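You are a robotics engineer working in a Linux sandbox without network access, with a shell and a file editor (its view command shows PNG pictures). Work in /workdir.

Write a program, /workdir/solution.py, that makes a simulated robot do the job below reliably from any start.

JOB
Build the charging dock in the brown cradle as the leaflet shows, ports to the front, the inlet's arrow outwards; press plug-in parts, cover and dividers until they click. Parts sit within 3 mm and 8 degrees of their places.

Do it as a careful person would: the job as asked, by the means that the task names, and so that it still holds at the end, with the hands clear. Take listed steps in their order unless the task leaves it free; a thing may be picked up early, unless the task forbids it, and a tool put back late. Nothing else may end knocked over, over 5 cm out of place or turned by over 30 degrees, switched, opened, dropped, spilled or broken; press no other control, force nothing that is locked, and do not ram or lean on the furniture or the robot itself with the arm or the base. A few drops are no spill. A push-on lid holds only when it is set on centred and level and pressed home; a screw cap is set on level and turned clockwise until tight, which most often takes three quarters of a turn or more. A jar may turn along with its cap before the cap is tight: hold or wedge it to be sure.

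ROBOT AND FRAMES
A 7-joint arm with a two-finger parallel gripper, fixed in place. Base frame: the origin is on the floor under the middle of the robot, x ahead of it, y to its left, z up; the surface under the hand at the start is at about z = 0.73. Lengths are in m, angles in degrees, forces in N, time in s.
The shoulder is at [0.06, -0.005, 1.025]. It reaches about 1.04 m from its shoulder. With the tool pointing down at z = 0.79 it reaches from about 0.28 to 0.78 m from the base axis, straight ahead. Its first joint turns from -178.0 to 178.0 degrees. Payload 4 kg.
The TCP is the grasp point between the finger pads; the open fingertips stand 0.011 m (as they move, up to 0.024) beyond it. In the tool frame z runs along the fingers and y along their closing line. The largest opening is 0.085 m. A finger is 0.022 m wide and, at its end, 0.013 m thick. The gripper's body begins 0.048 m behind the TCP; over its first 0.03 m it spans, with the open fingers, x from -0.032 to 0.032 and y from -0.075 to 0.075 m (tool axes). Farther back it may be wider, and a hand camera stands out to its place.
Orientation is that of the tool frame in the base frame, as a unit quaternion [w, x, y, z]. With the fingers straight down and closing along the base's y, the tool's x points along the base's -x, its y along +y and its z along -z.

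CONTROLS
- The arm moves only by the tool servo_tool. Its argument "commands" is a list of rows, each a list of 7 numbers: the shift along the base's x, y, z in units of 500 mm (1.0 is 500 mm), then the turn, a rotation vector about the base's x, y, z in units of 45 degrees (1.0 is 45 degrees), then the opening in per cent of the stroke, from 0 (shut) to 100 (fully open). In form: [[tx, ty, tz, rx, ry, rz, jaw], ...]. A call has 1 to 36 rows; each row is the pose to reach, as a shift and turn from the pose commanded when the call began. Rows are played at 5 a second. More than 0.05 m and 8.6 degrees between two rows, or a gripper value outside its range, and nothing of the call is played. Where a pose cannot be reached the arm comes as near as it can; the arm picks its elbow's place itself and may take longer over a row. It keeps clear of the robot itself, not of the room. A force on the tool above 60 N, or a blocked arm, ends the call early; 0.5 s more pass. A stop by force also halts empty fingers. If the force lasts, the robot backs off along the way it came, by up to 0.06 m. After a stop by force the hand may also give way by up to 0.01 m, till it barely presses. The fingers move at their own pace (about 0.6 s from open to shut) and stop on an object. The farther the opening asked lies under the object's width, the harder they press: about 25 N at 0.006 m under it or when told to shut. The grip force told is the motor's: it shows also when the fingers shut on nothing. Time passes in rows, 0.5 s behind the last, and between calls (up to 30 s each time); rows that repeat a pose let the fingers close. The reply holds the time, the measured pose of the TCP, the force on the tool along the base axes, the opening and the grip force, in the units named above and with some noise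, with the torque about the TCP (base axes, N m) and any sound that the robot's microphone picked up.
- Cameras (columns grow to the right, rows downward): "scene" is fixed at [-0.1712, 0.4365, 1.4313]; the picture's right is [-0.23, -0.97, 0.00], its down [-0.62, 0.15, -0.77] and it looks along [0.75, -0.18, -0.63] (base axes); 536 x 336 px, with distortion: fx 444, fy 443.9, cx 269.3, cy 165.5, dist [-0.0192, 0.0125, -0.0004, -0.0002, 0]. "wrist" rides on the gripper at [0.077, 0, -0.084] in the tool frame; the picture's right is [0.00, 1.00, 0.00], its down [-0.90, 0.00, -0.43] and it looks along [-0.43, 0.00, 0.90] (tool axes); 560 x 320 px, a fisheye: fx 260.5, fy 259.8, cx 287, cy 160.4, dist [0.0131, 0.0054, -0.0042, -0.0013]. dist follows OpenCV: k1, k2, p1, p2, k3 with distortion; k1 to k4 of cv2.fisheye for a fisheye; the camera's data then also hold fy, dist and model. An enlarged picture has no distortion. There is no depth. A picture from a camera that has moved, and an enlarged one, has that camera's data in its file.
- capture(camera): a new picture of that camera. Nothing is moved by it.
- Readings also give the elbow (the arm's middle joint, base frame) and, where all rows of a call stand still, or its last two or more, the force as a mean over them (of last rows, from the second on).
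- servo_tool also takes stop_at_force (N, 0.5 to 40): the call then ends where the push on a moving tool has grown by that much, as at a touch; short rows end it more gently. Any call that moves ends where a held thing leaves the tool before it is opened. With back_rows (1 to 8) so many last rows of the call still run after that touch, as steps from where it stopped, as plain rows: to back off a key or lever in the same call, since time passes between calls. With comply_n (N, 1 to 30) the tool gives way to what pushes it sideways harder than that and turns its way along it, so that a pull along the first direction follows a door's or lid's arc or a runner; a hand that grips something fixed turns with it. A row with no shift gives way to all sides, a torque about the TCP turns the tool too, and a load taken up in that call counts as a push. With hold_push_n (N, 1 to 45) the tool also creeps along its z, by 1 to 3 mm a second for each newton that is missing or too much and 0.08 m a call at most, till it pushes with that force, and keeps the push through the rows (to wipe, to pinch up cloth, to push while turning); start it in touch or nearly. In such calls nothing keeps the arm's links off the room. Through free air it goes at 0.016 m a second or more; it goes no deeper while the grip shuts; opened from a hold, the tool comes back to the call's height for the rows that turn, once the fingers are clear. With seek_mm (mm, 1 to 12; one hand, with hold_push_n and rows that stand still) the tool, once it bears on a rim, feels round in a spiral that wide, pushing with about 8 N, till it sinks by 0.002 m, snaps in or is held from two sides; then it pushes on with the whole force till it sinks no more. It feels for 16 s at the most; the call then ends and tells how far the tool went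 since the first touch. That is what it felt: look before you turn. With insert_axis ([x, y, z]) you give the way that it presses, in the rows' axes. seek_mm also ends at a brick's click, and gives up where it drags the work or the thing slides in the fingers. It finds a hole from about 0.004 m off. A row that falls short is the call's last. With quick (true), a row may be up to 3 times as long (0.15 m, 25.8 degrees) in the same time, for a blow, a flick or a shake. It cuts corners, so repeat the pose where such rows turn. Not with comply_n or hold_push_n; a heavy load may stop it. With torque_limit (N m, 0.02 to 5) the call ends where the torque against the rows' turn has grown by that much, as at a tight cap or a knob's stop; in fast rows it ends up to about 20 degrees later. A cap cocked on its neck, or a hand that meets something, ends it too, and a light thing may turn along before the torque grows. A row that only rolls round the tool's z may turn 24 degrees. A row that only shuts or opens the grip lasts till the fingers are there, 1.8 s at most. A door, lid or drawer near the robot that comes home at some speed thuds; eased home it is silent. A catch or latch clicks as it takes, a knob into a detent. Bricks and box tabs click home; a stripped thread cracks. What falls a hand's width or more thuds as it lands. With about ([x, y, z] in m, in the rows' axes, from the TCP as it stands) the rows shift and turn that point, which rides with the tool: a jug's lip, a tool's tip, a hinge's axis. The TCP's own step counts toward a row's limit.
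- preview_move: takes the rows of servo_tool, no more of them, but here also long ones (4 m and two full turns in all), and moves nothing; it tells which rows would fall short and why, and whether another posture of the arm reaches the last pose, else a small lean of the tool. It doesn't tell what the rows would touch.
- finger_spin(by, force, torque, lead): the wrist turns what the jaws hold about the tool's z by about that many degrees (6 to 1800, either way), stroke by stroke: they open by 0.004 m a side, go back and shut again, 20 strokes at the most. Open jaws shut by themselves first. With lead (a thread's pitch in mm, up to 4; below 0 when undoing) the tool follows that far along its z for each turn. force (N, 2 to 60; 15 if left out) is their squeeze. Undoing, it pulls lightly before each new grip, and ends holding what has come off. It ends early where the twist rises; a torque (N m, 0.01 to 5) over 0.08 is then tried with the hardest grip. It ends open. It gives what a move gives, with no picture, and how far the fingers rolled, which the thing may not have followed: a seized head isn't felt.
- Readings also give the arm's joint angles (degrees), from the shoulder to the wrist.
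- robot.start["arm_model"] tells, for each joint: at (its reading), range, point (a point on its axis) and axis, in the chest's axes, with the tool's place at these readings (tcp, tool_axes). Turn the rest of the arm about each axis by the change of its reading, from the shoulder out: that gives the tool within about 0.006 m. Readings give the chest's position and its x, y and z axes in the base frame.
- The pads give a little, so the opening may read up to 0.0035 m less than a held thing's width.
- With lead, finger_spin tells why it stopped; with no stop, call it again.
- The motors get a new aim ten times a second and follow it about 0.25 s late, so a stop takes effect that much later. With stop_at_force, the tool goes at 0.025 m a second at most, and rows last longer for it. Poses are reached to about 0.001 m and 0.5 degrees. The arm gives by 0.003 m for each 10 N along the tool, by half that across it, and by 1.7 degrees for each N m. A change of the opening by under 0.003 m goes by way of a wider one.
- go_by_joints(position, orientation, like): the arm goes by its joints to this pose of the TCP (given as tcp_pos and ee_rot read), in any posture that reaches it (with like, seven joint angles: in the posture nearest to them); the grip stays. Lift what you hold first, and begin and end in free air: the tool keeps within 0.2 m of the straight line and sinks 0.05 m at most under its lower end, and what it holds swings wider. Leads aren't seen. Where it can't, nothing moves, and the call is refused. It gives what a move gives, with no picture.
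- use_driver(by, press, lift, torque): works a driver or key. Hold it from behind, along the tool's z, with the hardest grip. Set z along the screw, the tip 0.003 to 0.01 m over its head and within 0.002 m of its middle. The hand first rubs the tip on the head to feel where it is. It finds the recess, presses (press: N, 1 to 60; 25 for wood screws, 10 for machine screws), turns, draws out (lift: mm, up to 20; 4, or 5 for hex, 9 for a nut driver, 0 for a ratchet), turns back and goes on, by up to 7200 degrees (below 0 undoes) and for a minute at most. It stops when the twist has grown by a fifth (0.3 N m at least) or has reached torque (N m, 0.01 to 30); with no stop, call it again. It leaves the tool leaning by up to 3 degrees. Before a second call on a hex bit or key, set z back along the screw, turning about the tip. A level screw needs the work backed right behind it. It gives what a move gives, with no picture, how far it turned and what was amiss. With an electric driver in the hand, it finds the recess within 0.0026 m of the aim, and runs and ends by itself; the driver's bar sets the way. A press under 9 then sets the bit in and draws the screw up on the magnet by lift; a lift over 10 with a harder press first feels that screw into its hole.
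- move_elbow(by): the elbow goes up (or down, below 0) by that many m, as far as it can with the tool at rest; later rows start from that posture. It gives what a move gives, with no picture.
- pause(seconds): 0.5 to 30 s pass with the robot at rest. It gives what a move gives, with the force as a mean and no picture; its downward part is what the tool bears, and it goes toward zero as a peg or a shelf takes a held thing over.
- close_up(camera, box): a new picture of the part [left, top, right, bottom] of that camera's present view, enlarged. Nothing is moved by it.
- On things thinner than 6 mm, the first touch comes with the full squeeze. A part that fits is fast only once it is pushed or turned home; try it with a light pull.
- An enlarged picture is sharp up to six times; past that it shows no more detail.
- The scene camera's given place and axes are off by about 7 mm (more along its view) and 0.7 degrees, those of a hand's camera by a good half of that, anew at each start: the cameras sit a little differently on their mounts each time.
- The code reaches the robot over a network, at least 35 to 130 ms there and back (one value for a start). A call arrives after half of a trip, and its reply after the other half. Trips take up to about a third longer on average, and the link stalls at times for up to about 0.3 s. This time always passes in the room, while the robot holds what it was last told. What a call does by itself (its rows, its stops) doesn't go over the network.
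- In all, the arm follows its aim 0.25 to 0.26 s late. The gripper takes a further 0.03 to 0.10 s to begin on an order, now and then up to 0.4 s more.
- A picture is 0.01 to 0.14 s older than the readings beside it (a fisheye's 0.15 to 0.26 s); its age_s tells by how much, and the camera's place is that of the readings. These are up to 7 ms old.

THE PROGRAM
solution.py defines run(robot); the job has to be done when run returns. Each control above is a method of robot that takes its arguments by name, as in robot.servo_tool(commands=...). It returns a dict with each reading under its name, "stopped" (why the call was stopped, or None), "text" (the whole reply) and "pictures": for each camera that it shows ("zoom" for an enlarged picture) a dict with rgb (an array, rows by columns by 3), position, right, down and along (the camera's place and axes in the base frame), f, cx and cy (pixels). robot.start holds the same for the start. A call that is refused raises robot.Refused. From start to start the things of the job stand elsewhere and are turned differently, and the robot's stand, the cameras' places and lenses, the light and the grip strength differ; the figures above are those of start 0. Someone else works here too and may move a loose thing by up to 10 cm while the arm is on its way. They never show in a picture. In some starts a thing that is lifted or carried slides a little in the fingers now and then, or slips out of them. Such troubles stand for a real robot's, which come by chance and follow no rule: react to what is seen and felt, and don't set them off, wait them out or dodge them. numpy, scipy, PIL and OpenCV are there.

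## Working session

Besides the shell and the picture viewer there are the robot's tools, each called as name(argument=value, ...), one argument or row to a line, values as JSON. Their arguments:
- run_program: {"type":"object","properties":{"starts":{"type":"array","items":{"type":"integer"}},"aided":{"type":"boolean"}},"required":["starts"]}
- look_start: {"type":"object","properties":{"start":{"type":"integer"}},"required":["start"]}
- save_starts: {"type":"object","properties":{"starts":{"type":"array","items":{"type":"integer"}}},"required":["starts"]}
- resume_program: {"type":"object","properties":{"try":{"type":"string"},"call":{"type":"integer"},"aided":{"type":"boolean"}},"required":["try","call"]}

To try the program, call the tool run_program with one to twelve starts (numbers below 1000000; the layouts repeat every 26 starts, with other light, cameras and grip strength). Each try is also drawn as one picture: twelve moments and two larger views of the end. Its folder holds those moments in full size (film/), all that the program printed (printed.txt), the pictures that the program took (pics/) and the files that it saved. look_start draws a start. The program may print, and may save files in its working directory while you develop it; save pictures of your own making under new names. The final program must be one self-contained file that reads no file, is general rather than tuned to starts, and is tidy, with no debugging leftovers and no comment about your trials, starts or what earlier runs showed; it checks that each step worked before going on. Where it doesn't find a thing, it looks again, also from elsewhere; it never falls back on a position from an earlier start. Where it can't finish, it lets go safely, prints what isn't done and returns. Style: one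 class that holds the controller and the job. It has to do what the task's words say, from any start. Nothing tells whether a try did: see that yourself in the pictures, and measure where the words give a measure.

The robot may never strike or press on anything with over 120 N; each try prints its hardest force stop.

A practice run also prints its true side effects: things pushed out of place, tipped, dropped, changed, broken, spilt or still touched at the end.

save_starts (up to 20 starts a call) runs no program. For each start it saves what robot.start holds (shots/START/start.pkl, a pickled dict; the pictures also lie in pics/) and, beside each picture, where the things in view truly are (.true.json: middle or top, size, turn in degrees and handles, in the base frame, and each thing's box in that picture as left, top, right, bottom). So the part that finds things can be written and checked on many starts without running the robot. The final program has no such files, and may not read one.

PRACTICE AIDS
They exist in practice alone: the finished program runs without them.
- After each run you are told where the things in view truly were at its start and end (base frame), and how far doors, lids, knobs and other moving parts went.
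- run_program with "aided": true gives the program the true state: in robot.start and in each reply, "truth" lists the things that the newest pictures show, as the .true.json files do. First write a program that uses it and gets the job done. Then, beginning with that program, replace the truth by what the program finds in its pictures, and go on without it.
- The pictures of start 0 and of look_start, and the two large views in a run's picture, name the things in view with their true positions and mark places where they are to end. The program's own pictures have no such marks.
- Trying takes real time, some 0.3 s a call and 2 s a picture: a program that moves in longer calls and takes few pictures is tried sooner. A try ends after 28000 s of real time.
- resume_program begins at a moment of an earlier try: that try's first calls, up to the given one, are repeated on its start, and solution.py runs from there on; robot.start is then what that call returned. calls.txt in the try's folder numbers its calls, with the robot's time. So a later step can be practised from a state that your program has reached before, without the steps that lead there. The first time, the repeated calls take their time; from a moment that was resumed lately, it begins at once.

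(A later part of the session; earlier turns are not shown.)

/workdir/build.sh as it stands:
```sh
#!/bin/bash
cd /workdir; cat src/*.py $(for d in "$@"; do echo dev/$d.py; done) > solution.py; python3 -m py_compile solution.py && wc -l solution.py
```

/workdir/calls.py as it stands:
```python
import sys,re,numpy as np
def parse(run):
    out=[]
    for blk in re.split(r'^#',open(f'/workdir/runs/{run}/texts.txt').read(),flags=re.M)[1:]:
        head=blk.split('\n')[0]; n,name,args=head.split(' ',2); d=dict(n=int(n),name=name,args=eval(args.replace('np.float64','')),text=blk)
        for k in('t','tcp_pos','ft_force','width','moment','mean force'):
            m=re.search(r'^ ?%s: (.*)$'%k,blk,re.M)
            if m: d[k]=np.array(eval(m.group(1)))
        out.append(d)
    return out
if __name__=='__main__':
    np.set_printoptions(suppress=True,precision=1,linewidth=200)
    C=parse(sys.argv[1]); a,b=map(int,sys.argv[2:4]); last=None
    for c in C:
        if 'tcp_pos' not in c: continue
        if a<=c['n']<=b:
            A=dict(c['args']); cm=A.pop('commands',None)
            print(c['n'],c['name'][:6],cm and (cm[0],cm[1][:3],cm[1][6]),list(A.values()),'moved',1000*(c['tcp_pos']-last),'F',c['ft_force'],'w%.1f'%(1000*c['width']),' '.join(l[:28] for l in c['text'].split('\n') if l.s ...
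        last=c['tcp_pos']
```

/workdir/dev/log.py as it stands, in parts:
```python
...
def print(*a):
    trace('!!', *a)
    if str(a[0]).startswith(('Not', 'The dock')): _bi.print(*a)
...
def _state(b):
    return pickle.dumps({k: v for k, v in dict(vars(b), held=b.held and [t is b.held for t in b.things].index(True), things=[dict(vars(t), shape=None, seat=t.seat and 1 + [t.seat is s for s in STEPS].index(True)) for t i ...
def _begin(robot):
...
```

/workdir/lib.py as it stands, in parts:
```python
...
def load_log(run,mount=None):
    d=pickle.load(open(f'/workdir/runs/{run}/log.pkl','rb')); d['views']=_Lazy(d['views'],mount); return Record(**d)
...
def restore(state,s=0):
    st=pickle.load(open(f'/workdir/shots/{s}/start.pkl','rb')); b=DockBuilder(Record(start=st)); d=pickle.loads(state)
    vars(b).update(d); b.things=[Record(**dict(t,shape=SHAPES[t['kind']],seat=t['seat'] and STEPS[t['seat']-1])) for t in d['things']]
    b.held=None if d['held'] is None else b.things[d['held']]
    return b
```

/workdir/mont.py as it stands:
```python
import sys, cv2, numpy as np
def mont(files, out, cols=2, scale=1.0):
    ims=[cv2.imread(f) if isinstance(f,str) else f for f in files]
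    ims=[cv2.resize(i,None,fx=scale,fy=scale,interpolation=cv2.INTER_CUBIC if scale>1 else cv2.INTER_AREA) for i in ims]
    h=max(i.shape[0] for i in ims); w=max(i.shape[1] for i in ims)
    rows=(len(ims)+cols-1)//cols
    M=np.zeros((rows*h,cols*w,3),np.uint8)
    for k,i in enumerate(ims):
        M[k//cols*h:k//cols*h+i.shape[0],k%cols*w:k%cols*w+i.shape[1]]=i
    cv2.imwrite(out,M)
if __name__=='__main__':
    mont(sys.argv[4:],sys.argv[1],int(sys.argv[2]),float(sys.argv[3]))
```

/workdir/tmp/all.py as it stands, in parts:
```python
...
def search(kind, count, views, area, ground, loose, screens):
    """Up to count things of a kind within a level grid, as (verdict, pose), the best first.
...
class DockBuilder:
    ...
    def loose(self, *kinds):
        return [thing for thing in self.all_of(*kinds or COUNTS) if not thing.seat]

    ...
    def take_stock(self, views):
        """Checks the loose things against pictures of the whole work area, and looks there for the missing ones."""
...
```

resume_program(
  try="014_start0",
  call=613,
  aided=true,
)

```text
start 0: the program ran to its end; ended at 1222 s after 1 calls; force stops 0; side effects: none; picture: runs/019_start0/film.png
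truly, at the start (base frame, m): dock case middle [0.449, 0.518, 0.738], turned -45.0 degrees; main board middle [0.808, 0.141, 0.739], turned -104.0 degrees; mains inlet middle [0.342, 0.529, 0.743], turned -143.0 degrees; insulating wall middle [0.403, 0.423, 0.751], turned -45.0 degrees; small fan middle [0.619, 0.368, 0.753], turned -80.0 degrees; fuse carrier middle [0.508, 0.631, 0.742], turned -118.0 degrees; heat sink middle [0.646, 0.218, 0.743], turned -82.0 degrees; heat sink middle [0.455, 0.208, 0.743], turned -66.0 degrees; blue port module middle [0.51, 0.189, 0.742], turned 91.0 degrees; orange port module middle [0.341, 0.323, 0.743], turned -94.0 degrees; blue port module middle [0.57, 0.14, 0.738], turned 34.0 degrees; blue port module middle [0.714, 0.232, 0.737], turned 140.0 degrees; orange port module middle [0.724, 0.182, 0.743], turned -11.0 degrees; dock cover middle [0.685, 0.075, 0.748], turned 133.0 degrees; teal divider middle [0.47, 0.356, 0.765], turned -45.0 degrees; teal divider middle [0.503, 0.323, 0.765], turned -45.0 degrees
truly, at the end (base frame, m): dock case middle [0.619, 0.349, 0.746], turned -45.0 degrees; dock cover middle [0.619, 0.349, 0.767], turned -45.0 degrees; teal divider middle [0.469, 0.356, 0.765], turned -45.0 degrees; teal divider middle [0.503, 0.323, 0.765], turned -45.0 degrees; teal divider middle [0.536, 0.29, 0.765], turned -45.0 degrees; teal divider middle [0.569, 0.257, 0.765], turned -45.0 degrees; dock leaflet middle [0.731, 0.462, 0.863], turned -45.0 degrees; beige kit tray middle [0.452, 0.339, 0.737], turned -45.0 degrees; wide usb plug middle [0.857, 0.078, 0.735], turned -45.0 degrees; orange charger middle [0.936, 0.126, 0.74], turned -45.0 degrees; white lead middle [0.816, 0.007, 0.733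]; narrow usb plug middle [0.886, 0.047, 0.735], turned -45.0 degrees
^^^^^^^^^^^^^^^^^^^^^^^^^^^^^^^^^^^^^^^^^^^^^^^^^^^^^^^^^^^^^^^^^^^^^^^^^^^^^^^^^^^^^^^^^^^^^^^^^^^^^^^^^^^^^^^^^^^^^^^^^^^^^^^^^^^^^^^^^^^^^^^^^^^^^^^^^^^^^^^^^^^^^^^^^^^^^^^^^^^^^^^^^^^^^^^^^^^^^^^^^^^^^^^^^^^^^^^^^^^^^^^^^^^^^^^^^^^^
AttributeError: Can't get local object 'run.<locals>.<lambda>'
```

```bash
cd /workdir && sed -i "s/if k not in ('robot', 'reply', 'lens')})/if k not in ('robot', 'reply', 'lens') and not callable(v)})/" dev/log.py && ./build.sh log state
```

```text
1791 solution.py
```

resume_program(
  try="014_start0",
  call=613,
  aided=true,
)

```text
start 0: the program ran to its end; ended at 1256 s after 23 calls; force stops 0; side effects: dock divider is still touched; picture: runs/020_start0/film.png
truly, at the start (base frame, m): dock case middle [0.449, 0.518, 0.738], turned -45.0 degrees; main board middle [0.808, 0.141, 0.739], turned -104.0 degrees; mains inlet middle [0.342, 0.529, 0.743], turned -143.0 degrees; insulating wall middle [0.403, 0.423, 0.751], turned -45.0 degrees; small fan middle [0.619, 0.368, 0.753], turned -80.0 degrees; fuse carrier middle [0.508, 0.631, 0.742], turned -118.0 degrees; heat sink middle [0.646, 0.218, 0.743], turned -82.0 degrees; heat sink middle [0.455, 0.208, 0.743], turned -66.0 degrees; blue port module middle [0.51, 0.189, 0.742], turned 91.0 degrees; orange port module middle [0.341, 0.323, 0.743], turned -94.0 degrees; blue port module middle [0.57, 0.14, 0.738], turned 34.0 degrees; blue port module middle [0.714, 0.232, 0.737], turned 140.0 degrees; orange port module middle [0.724, 0.182, 0.743], turned -11.0 degrees; dock cover middle [0.685, 0.075, 0.748], turned 133.0 degrees; teal divider middle [0.47, 0.356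, 0.765], turned -45.0 degrees; teal divider middle [0.503, 0.323, 0.765], turned -45.0 degrees
truly, at the end (base frame, m): dock case middle [0.619, 0.349, 0.746], turned -45.0 degrees; dock cover middle [0.619, 0.349, 0.767], turned -45.0 degrees; teal divider middle [0.574, 0.396, 0.84], turned -45.0 degrees; teal divider middle [0.503, 0.323, 0.765], turned -45.0 degrees; teal divider middle [0.536, 0.29, 0.765], turned -45.0 degrees; teal divider middle [0.569, 0.256, 0.765], turned -45.0 degrees; dock leaflet middle [0.731, 0.462, 0.863], turned -45.0 degrees; beige kit tray middle [0.453, 0.339, 0.737], turned -45.0 degrees; wide usb plug middle [0.857, 0.078, 0.735], turned -45.0 degrees
                                                              ~~~~~~~~~~^^^^^^^^^^^^^^^^^^^^^^^^^^
  File "solution.py", line 1715, in true_slide
    xs = [x for x in _WRAP.truth or () if _NAMES[x['name']] == kind]
                                          ~~~~~~^^^^^^^^^^^
KeyError: 'dock leaflet'
```

```bash
cd /workdir && sed -i "s/_NAMES\[x\['name'\]\] == kind/_NAMES.get(x['name']) == kind/" dev/log.py && ./build.sh log state
```

```text
1791 solution.py
```

resume_program(
  try="014_start0",
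  call=613,
  aided=true,
)

```text
start 0: the program ran to its end; ended at 1415 s after 129 calls; force stops 0; side effects: none; picture: runs/021_start0/film.png
truly, at the start (base frame, m): dock case middle [0.449, 0.518, 0.738], turned -45.0 degrees; main board middle [0.808, 0.141, 0.739], turned -104.0 degrees; mains inlet middle [0.342, 0.529, 0.743], turned -143.0 degrees; insulating wall middle [0.403, 0.423, 0.751], turned -45.0 degrees; small fan middle [0.619, 0.368, 0.753], turned -80.0 degrees; fuse carrier middle [0.508, 0.631, 0.742], turned -118.0 degrees; heat sink middle [0.646, 0.218, 0.743], turned -82.0 degrees; heat sink middle [0.455, 0.208, 0.743], turned -66.0 degrees; blue port module middle [0.51, 0.189, 0.742], turned 91.0 degrees; orange port module middle [0.341, 0.323, 0.743], turned -94.0 degrees; blue port module middle [0.57, 0.14, 0.738], turned 34.0 degrees; blue port module middle [0.714, 0.232, 0.737], turned 140.0 degrees; orange port module middle [0.724, 0.182, 0.743], turned -11.0 degrees; dock cover middle [0.685, 0.075, 0.748], turned 133.0 degrees; teal divider middle [0.47, 0.356, 0.765], turned -45.0 degrees; teal divider middle [0.503, 0.323, 0.765], turned -45.0 degrees
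truly, at the end (base frame, m): dock case middle [0.619, 0.349, 0.746], turned -45.0 degrees; dock cover middle [0.619, 0.349, 0.767], turned -45.0 degrees; teal divider middle [0.573, 0.396, 0.807], turned -45.0 degrees; teal divider middle [0.603, 0.365, 0.807], turned -45.0 degrees; teal divider middle [0.634, 0.334, 0.807], turned -45.0 degrees; teal divider middle [0.665, 0.302, 0.807], turned -45.0 degrees; beige kit tray middle [0.453, 0.338, 0.737], turned -45.0 degrees; dock leaflet middle [0.731, 0.462, 0.863], turned -45.0 degrees; white lead middle [0.816, 0.007, 0.733]; wide usb plug middle [0.857, 0.078, 0.735], turned -45.0 degrees
The dock is built.
```

```bash
cd /workdir && cat runs/021_start0/trace.txt | cut -c1-150
```

```text
1222 === step 14 divider call 0 real 2
1236 inspect divider 0.78 lead -0.02
1236 plan divider > cover  cost 1.4 w 5.0 margins [6. 6.] tilts 0 0
1244 hover divider verdict 0.88 change (-0.2 -0.9 -0.1 | -0.0 0.2 -0.4) view 2
1250 gripped divider width 5.3 for 5.0 off (0.2 0.3 0.7 | -0.1 0.1 0.2)
1257 hold divider 0.76 -> 0.78 (-0.2 -0.0 0.0 | 0.1 -0.3 -0.0) view 3 4 true [ 0.3 -0.7 -0.2] tilt 0
1257 refit cover (-0.0 -0.8 -0.0 | 0.0 -0.0 -0.1) 0.91
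1260   #25 servo stop4 at [-0.2  0.5  0.4] F 1 w 5.3 touch snap 
1263 put divider (-0.3 0.1 0.4 | -0.1 -0.2 0.0)
1268 after divider (-0.3 -0.8 -0.0 | 0.0 0.0 0.3) 0.87 0.81 view 5
1268 === step 15 divider call 30 real 62
1281 inspect divider 0.83 lead -0.03
1281 plan divider > cover  cost 1.4 w 5.0 margins [6. 6.] tilts 0 0
1290 hover divider verdict 0.83 change (0.0 -0.5 -0.1 | -0.0 0.4 0.1) view 8
1296 gripped divider width 4.6 for 5.0 off (0.3 0.1 0.1 | -0.2 -0.1 0.2)
1303 hold divider 0.73 -> 0.75 (-0.3 0.0 0.0 | 0.1 -0.2 0.1) view 9 10 true [ 0.3 -0.1  0. ] tilt 0
1303 refit cover (-0.2 -0.1 0.0 | 0.0 0.0 -0.2) 0.81
1306   #57 servo stop4 at [0.3 0.3 0.9] F 1 w 5.2 touch snap 
1309 put divider (-0.1 0.7 0.9 | 0.2 0.0 -0.1)
1314 after divider (0.1 -0.9 -0.0 | 0.0 0.0 0.2) 0.85 0.80 view 11
1314 === step 16 divider call 62 real 121
1327 inspect divider 0.84 lead -0.03
1327 plan divider > cover  cost 1.4 w 5.0 margins [6. 6.] tilts 0 0
1336 hover divider verdict 0.82 change (0.1 -0.4 -0.2 | -0.0 0.0 -0.2) view 14
1342 gripped divider width 4.8 for 5.0 off (-0.1 0.5 0.4 | -0.2 -0.0 -0.1)
1349 hold divider 0.71 -> 0.73 (-0.3 0.0 0.0 | 0.1 -0.2 0.1) view 15 16 true [-0.2 -0.2 -0.1] tilt 0
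1349 refit cover (0.1 0.0 -0.0 | 0.0 -0.0 0.0) 0.84
1352   #89 servo stop4 at [-0.   0.2  1.3] F 1 w 5.4 touch snap 
1355 put divider (-0.3 0.0 1.3 | -0.1 0.1 0.2)
1360 after divider (-0.0 -0.3 -0.0 | -0.0 -0.0 0.3) 0.78 0.77 view 17
1360 === step 17 divider call 94 real 172
1372 inspect divider 0.87 lead -0.03
1372 plan divider > cover  cost 1.4 w 5.0 margins [6. 6.] tilts 0 0
1382 hover divider verdict 0.81 change (-0.2 -0.5 -0.1 | 0.0 0.5 0.1) view 20
1388 gripped divider width 5.3 for 5.0 off (0.1 0.2 0.6 | -0.1 0.2 0.3)
1396 hold divider 0.69 -> 0.65 (-0.0 0.1 0.0 | -0.1 0.2 0.2) view 21 22 true [-0.7 -0.1 -0.4] tilt 0
1396 refit cover (0.1 -0.5 -0.0 | 0.0 -0.0 -0.1) 0.82
1398   #121 servo stop4 at [0.7 0.7 0.8] F 1 w 5.3 touch snap 
1401 put divider (-0.2 1.0 0.8 | 0.1 0.2 -0.3)
1406 after divider (0.0 -0.1 -0.0 | -0.0 -0.0 -0.1) 0.84 0.79 view 23
1415 !! The dock is built.
1415 end real 231
```

View /workdir/runs/021_start0/film.png

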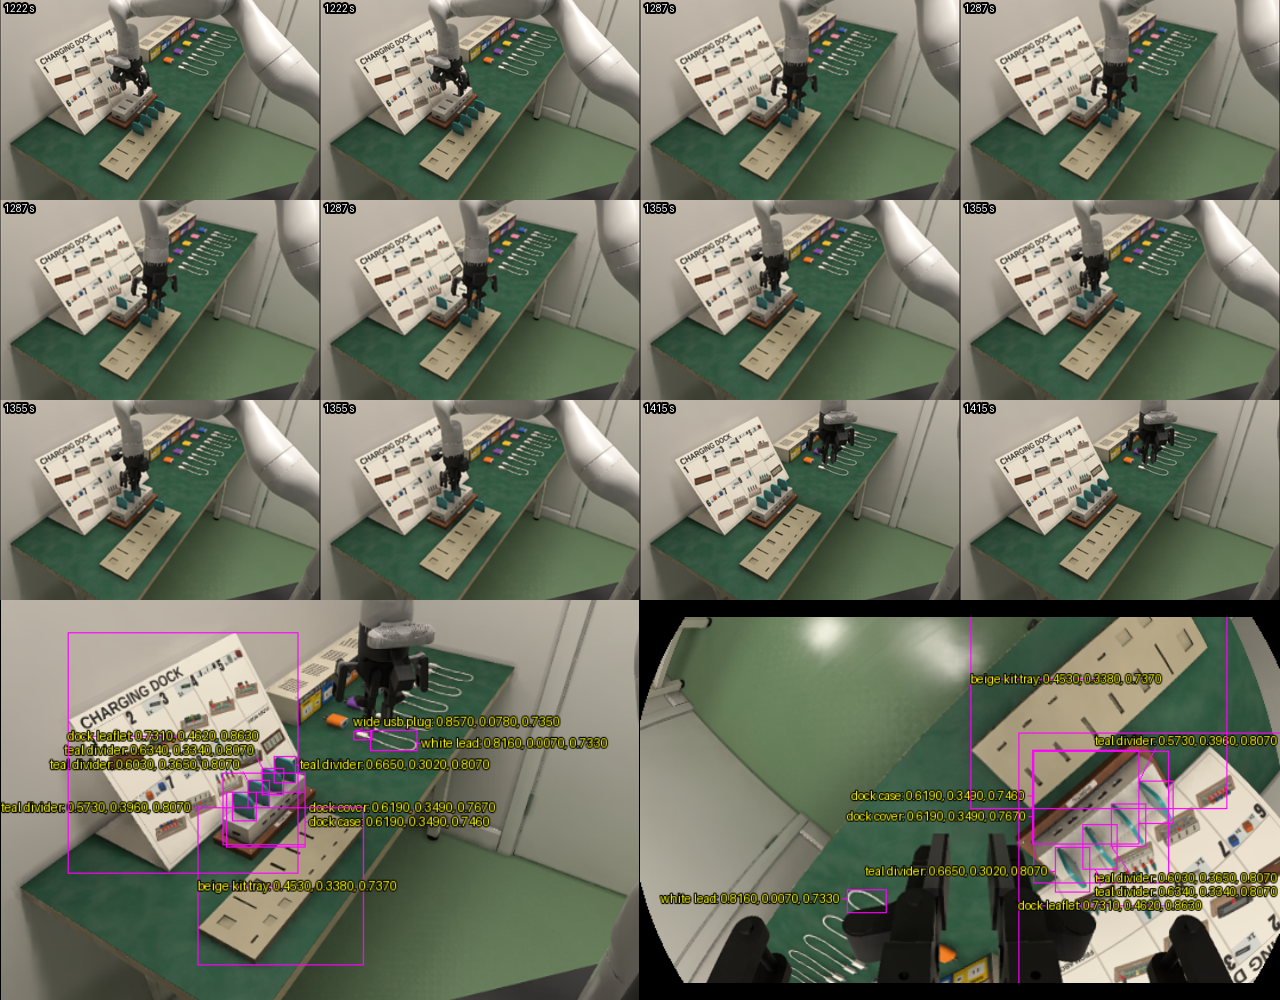

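```bash
cd /workdir && ./build.sh log
```

```text
1789 solution.py
```

run_program(
  starts=[4,6,7,8,9,10,11,12,13,14,15,16],
  aided=true,
)

```text
start 4: the simulator could not run this start; take another

start 6: the simulator could not run this start; take another

start 7: the simulator could not run this start; take another

start 8: the simulator could not run this start; take another

start 9: the simulator could not run this start; take another

start 10: the program did not end by itself; ended at 62 s after 40 calls; force stops 0; side effects: none; picture: runs/022_start10/film.png
truly, at the start (base frame, m): dock case middle [0.38, 0.59, 0.738], turned -44.0 degrees; main board middle [0.694, 0.247, 0.739], turned -103.0 degrees; mains inlet middle [0.468, 0.695, 0.743], turned 173.0 degrees; insulating wall middle [0.332, 0.493, 0.751], turned -45.0 degrees; small fan middle [0.442, 0.216, 0.745], turned -141.0 degrees; fuse carrier middle [0.248, 0.565, 0.742], turned 43.0 degrees; heat sink middle [0.353, 0.303, 0.743], turned -155.0 degrees; heat sink middle [0.317, 0.348, 0.743], turned -96.0 degrees; blue port module middle [0.58, 0.396, 0.745], turned -132.0 degrees; orange port module middle [0.56, 0.416, 0.745], turned -151.0 degrees; blue port module middle [0.186, 0.498, 0.738], turned -16.0 degrees; blue port module middle [0.278, 0.413, 0.738], turned 129.0 degrees; orange port module middle [0.548, 0.34, 0.738], turned -145.0 degrees; dock cover middle [0.593, 0.164, 0.748], turned -36.0 degrees; teal divider middle [0.399, 0.427, 0.765], turned -45.0 degrees; teal divider middle [0.432, 0.394, 0.765], turned -45.0 degrees
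truly, at the end (base frame, m): dock case middle [0.38, 0.59, 0.738], turned -44.0 degrees; main board middle [0.694, 0.247, 0.739], turned -103.0 degrees; mains inlet middle [0.468, 0.695, 0.743], turned 173.0 degrees; insulating wall middle [0.332, 0.493, 0.751], turned -45.0 degrees; small fan middle [0.442, 0.216, 0.745], turned -141.0 degrees; fuse carrier middle [0.248, 0.565, 0.742], turned 43.0 degrees; heat sink middle [0.353, 0.303, 0.743], turned -155.0 degrees; heat sink middle [0.317, 0.348, 0.743], turned -96.0 degrees; blue port module middle [0.58, 0.396, 0.745], turned -132.0 degrees; orange port module middle [0.56, 0.416, 0.745], turned -151.0 degrees; blue port module middle [0.186, 0.498, 0.738], turned -16.0 degrees; blue port module middle [0.278, 0.413, 0.738], turned 129.0 degrees; orange port module middle [0.548, 0.34, 0.738], turned -145.0 degrees; dock cover middle [0.593, 0.164, 0.748], turned -36.0 degrees; teal divider middle [0.399, 0.427, 0.765], turned -45.0 degrees; teal divider middle [0.432, 0.394, 0.765], turned -45.0 degrees

start 11: the simulator could not run this start; take another

start 12: the program ran to its end; ended at 2726 s after 954 calls; force stops 0; side effects: none; picture: runs/022_start12/film.png
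truly, at the start (base frame, m): dock case middle [0.522, 0.376, 0.738], turned -43.0 degrees; main board middle [0.838, -0.019, 0.739], turned -46.0 degrees; mains inlet middle [0.603, 0.215, 0.743], turned -134.0 degrees; insulating wall middle [0.474, 0.281, 0.751], turned -45.0 degrees; small fan middle [0.501, 0.322, 0.745], turned 41.0 degrees; fuse carrier middle [0.703, 0.172, 0.75], turned -74.0 degrees; heat sink middle [0.355, 0.265, 0.743], turned 10.0 degrees; heat sink middle [0.56, 0.417, 0.743], turned -21.0 degrees; blue port module middle [0.492, 0.105, 0.737], turned -75.0 degrees; orange port module middle [0.628, 0.189, 0.739], turned -45.0 degrees; blue port module middle [0.595, 0.007, 0.737], turned -5.0 degrees; blue port module middle [0.433, 0.184, 0.737], turned -36.0 degrees; orange port module middle [0.689, 0.081, 0.743], turned -154.0 degrees; dock cover middle [0.717, -0.041, 0.748], turned -42.0 degrees; teal divider middle [0.54, 0.215, 0.765], turned -45.0 degrees; teal divider middle [0.574, 0.182, 0.765], turned -45.0 degrees
truly, at the end (base frame, m): dock case middle [0.69, 0.209, 0.746], turned -45.0 degrees; dock cover middle [0.69, 0.209, 0.767], turned -45.0 degrees; teal divider middle [0.705, 0.193, 0.807], turned -45.0 degrees; teal divider middle [0.737, 0.162, 0.807], turned 135.0 degrees; teal divider middle [0.674, 0.224, 0.807], turned 136.0 degrees; teal divider middle [0.643, 0.255, 0.807], turned 135.0 degrees; beige kit tray middle [0.523, 0.197, 0.737], turned -45.0 degrees
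The dock is built.

start 13: the simulator could not run this start; take another

start 14: the simulator could not run this start; take another

start 15: the simulator could not run this start; take another

start 16: the simulator could not run this start; take another
```

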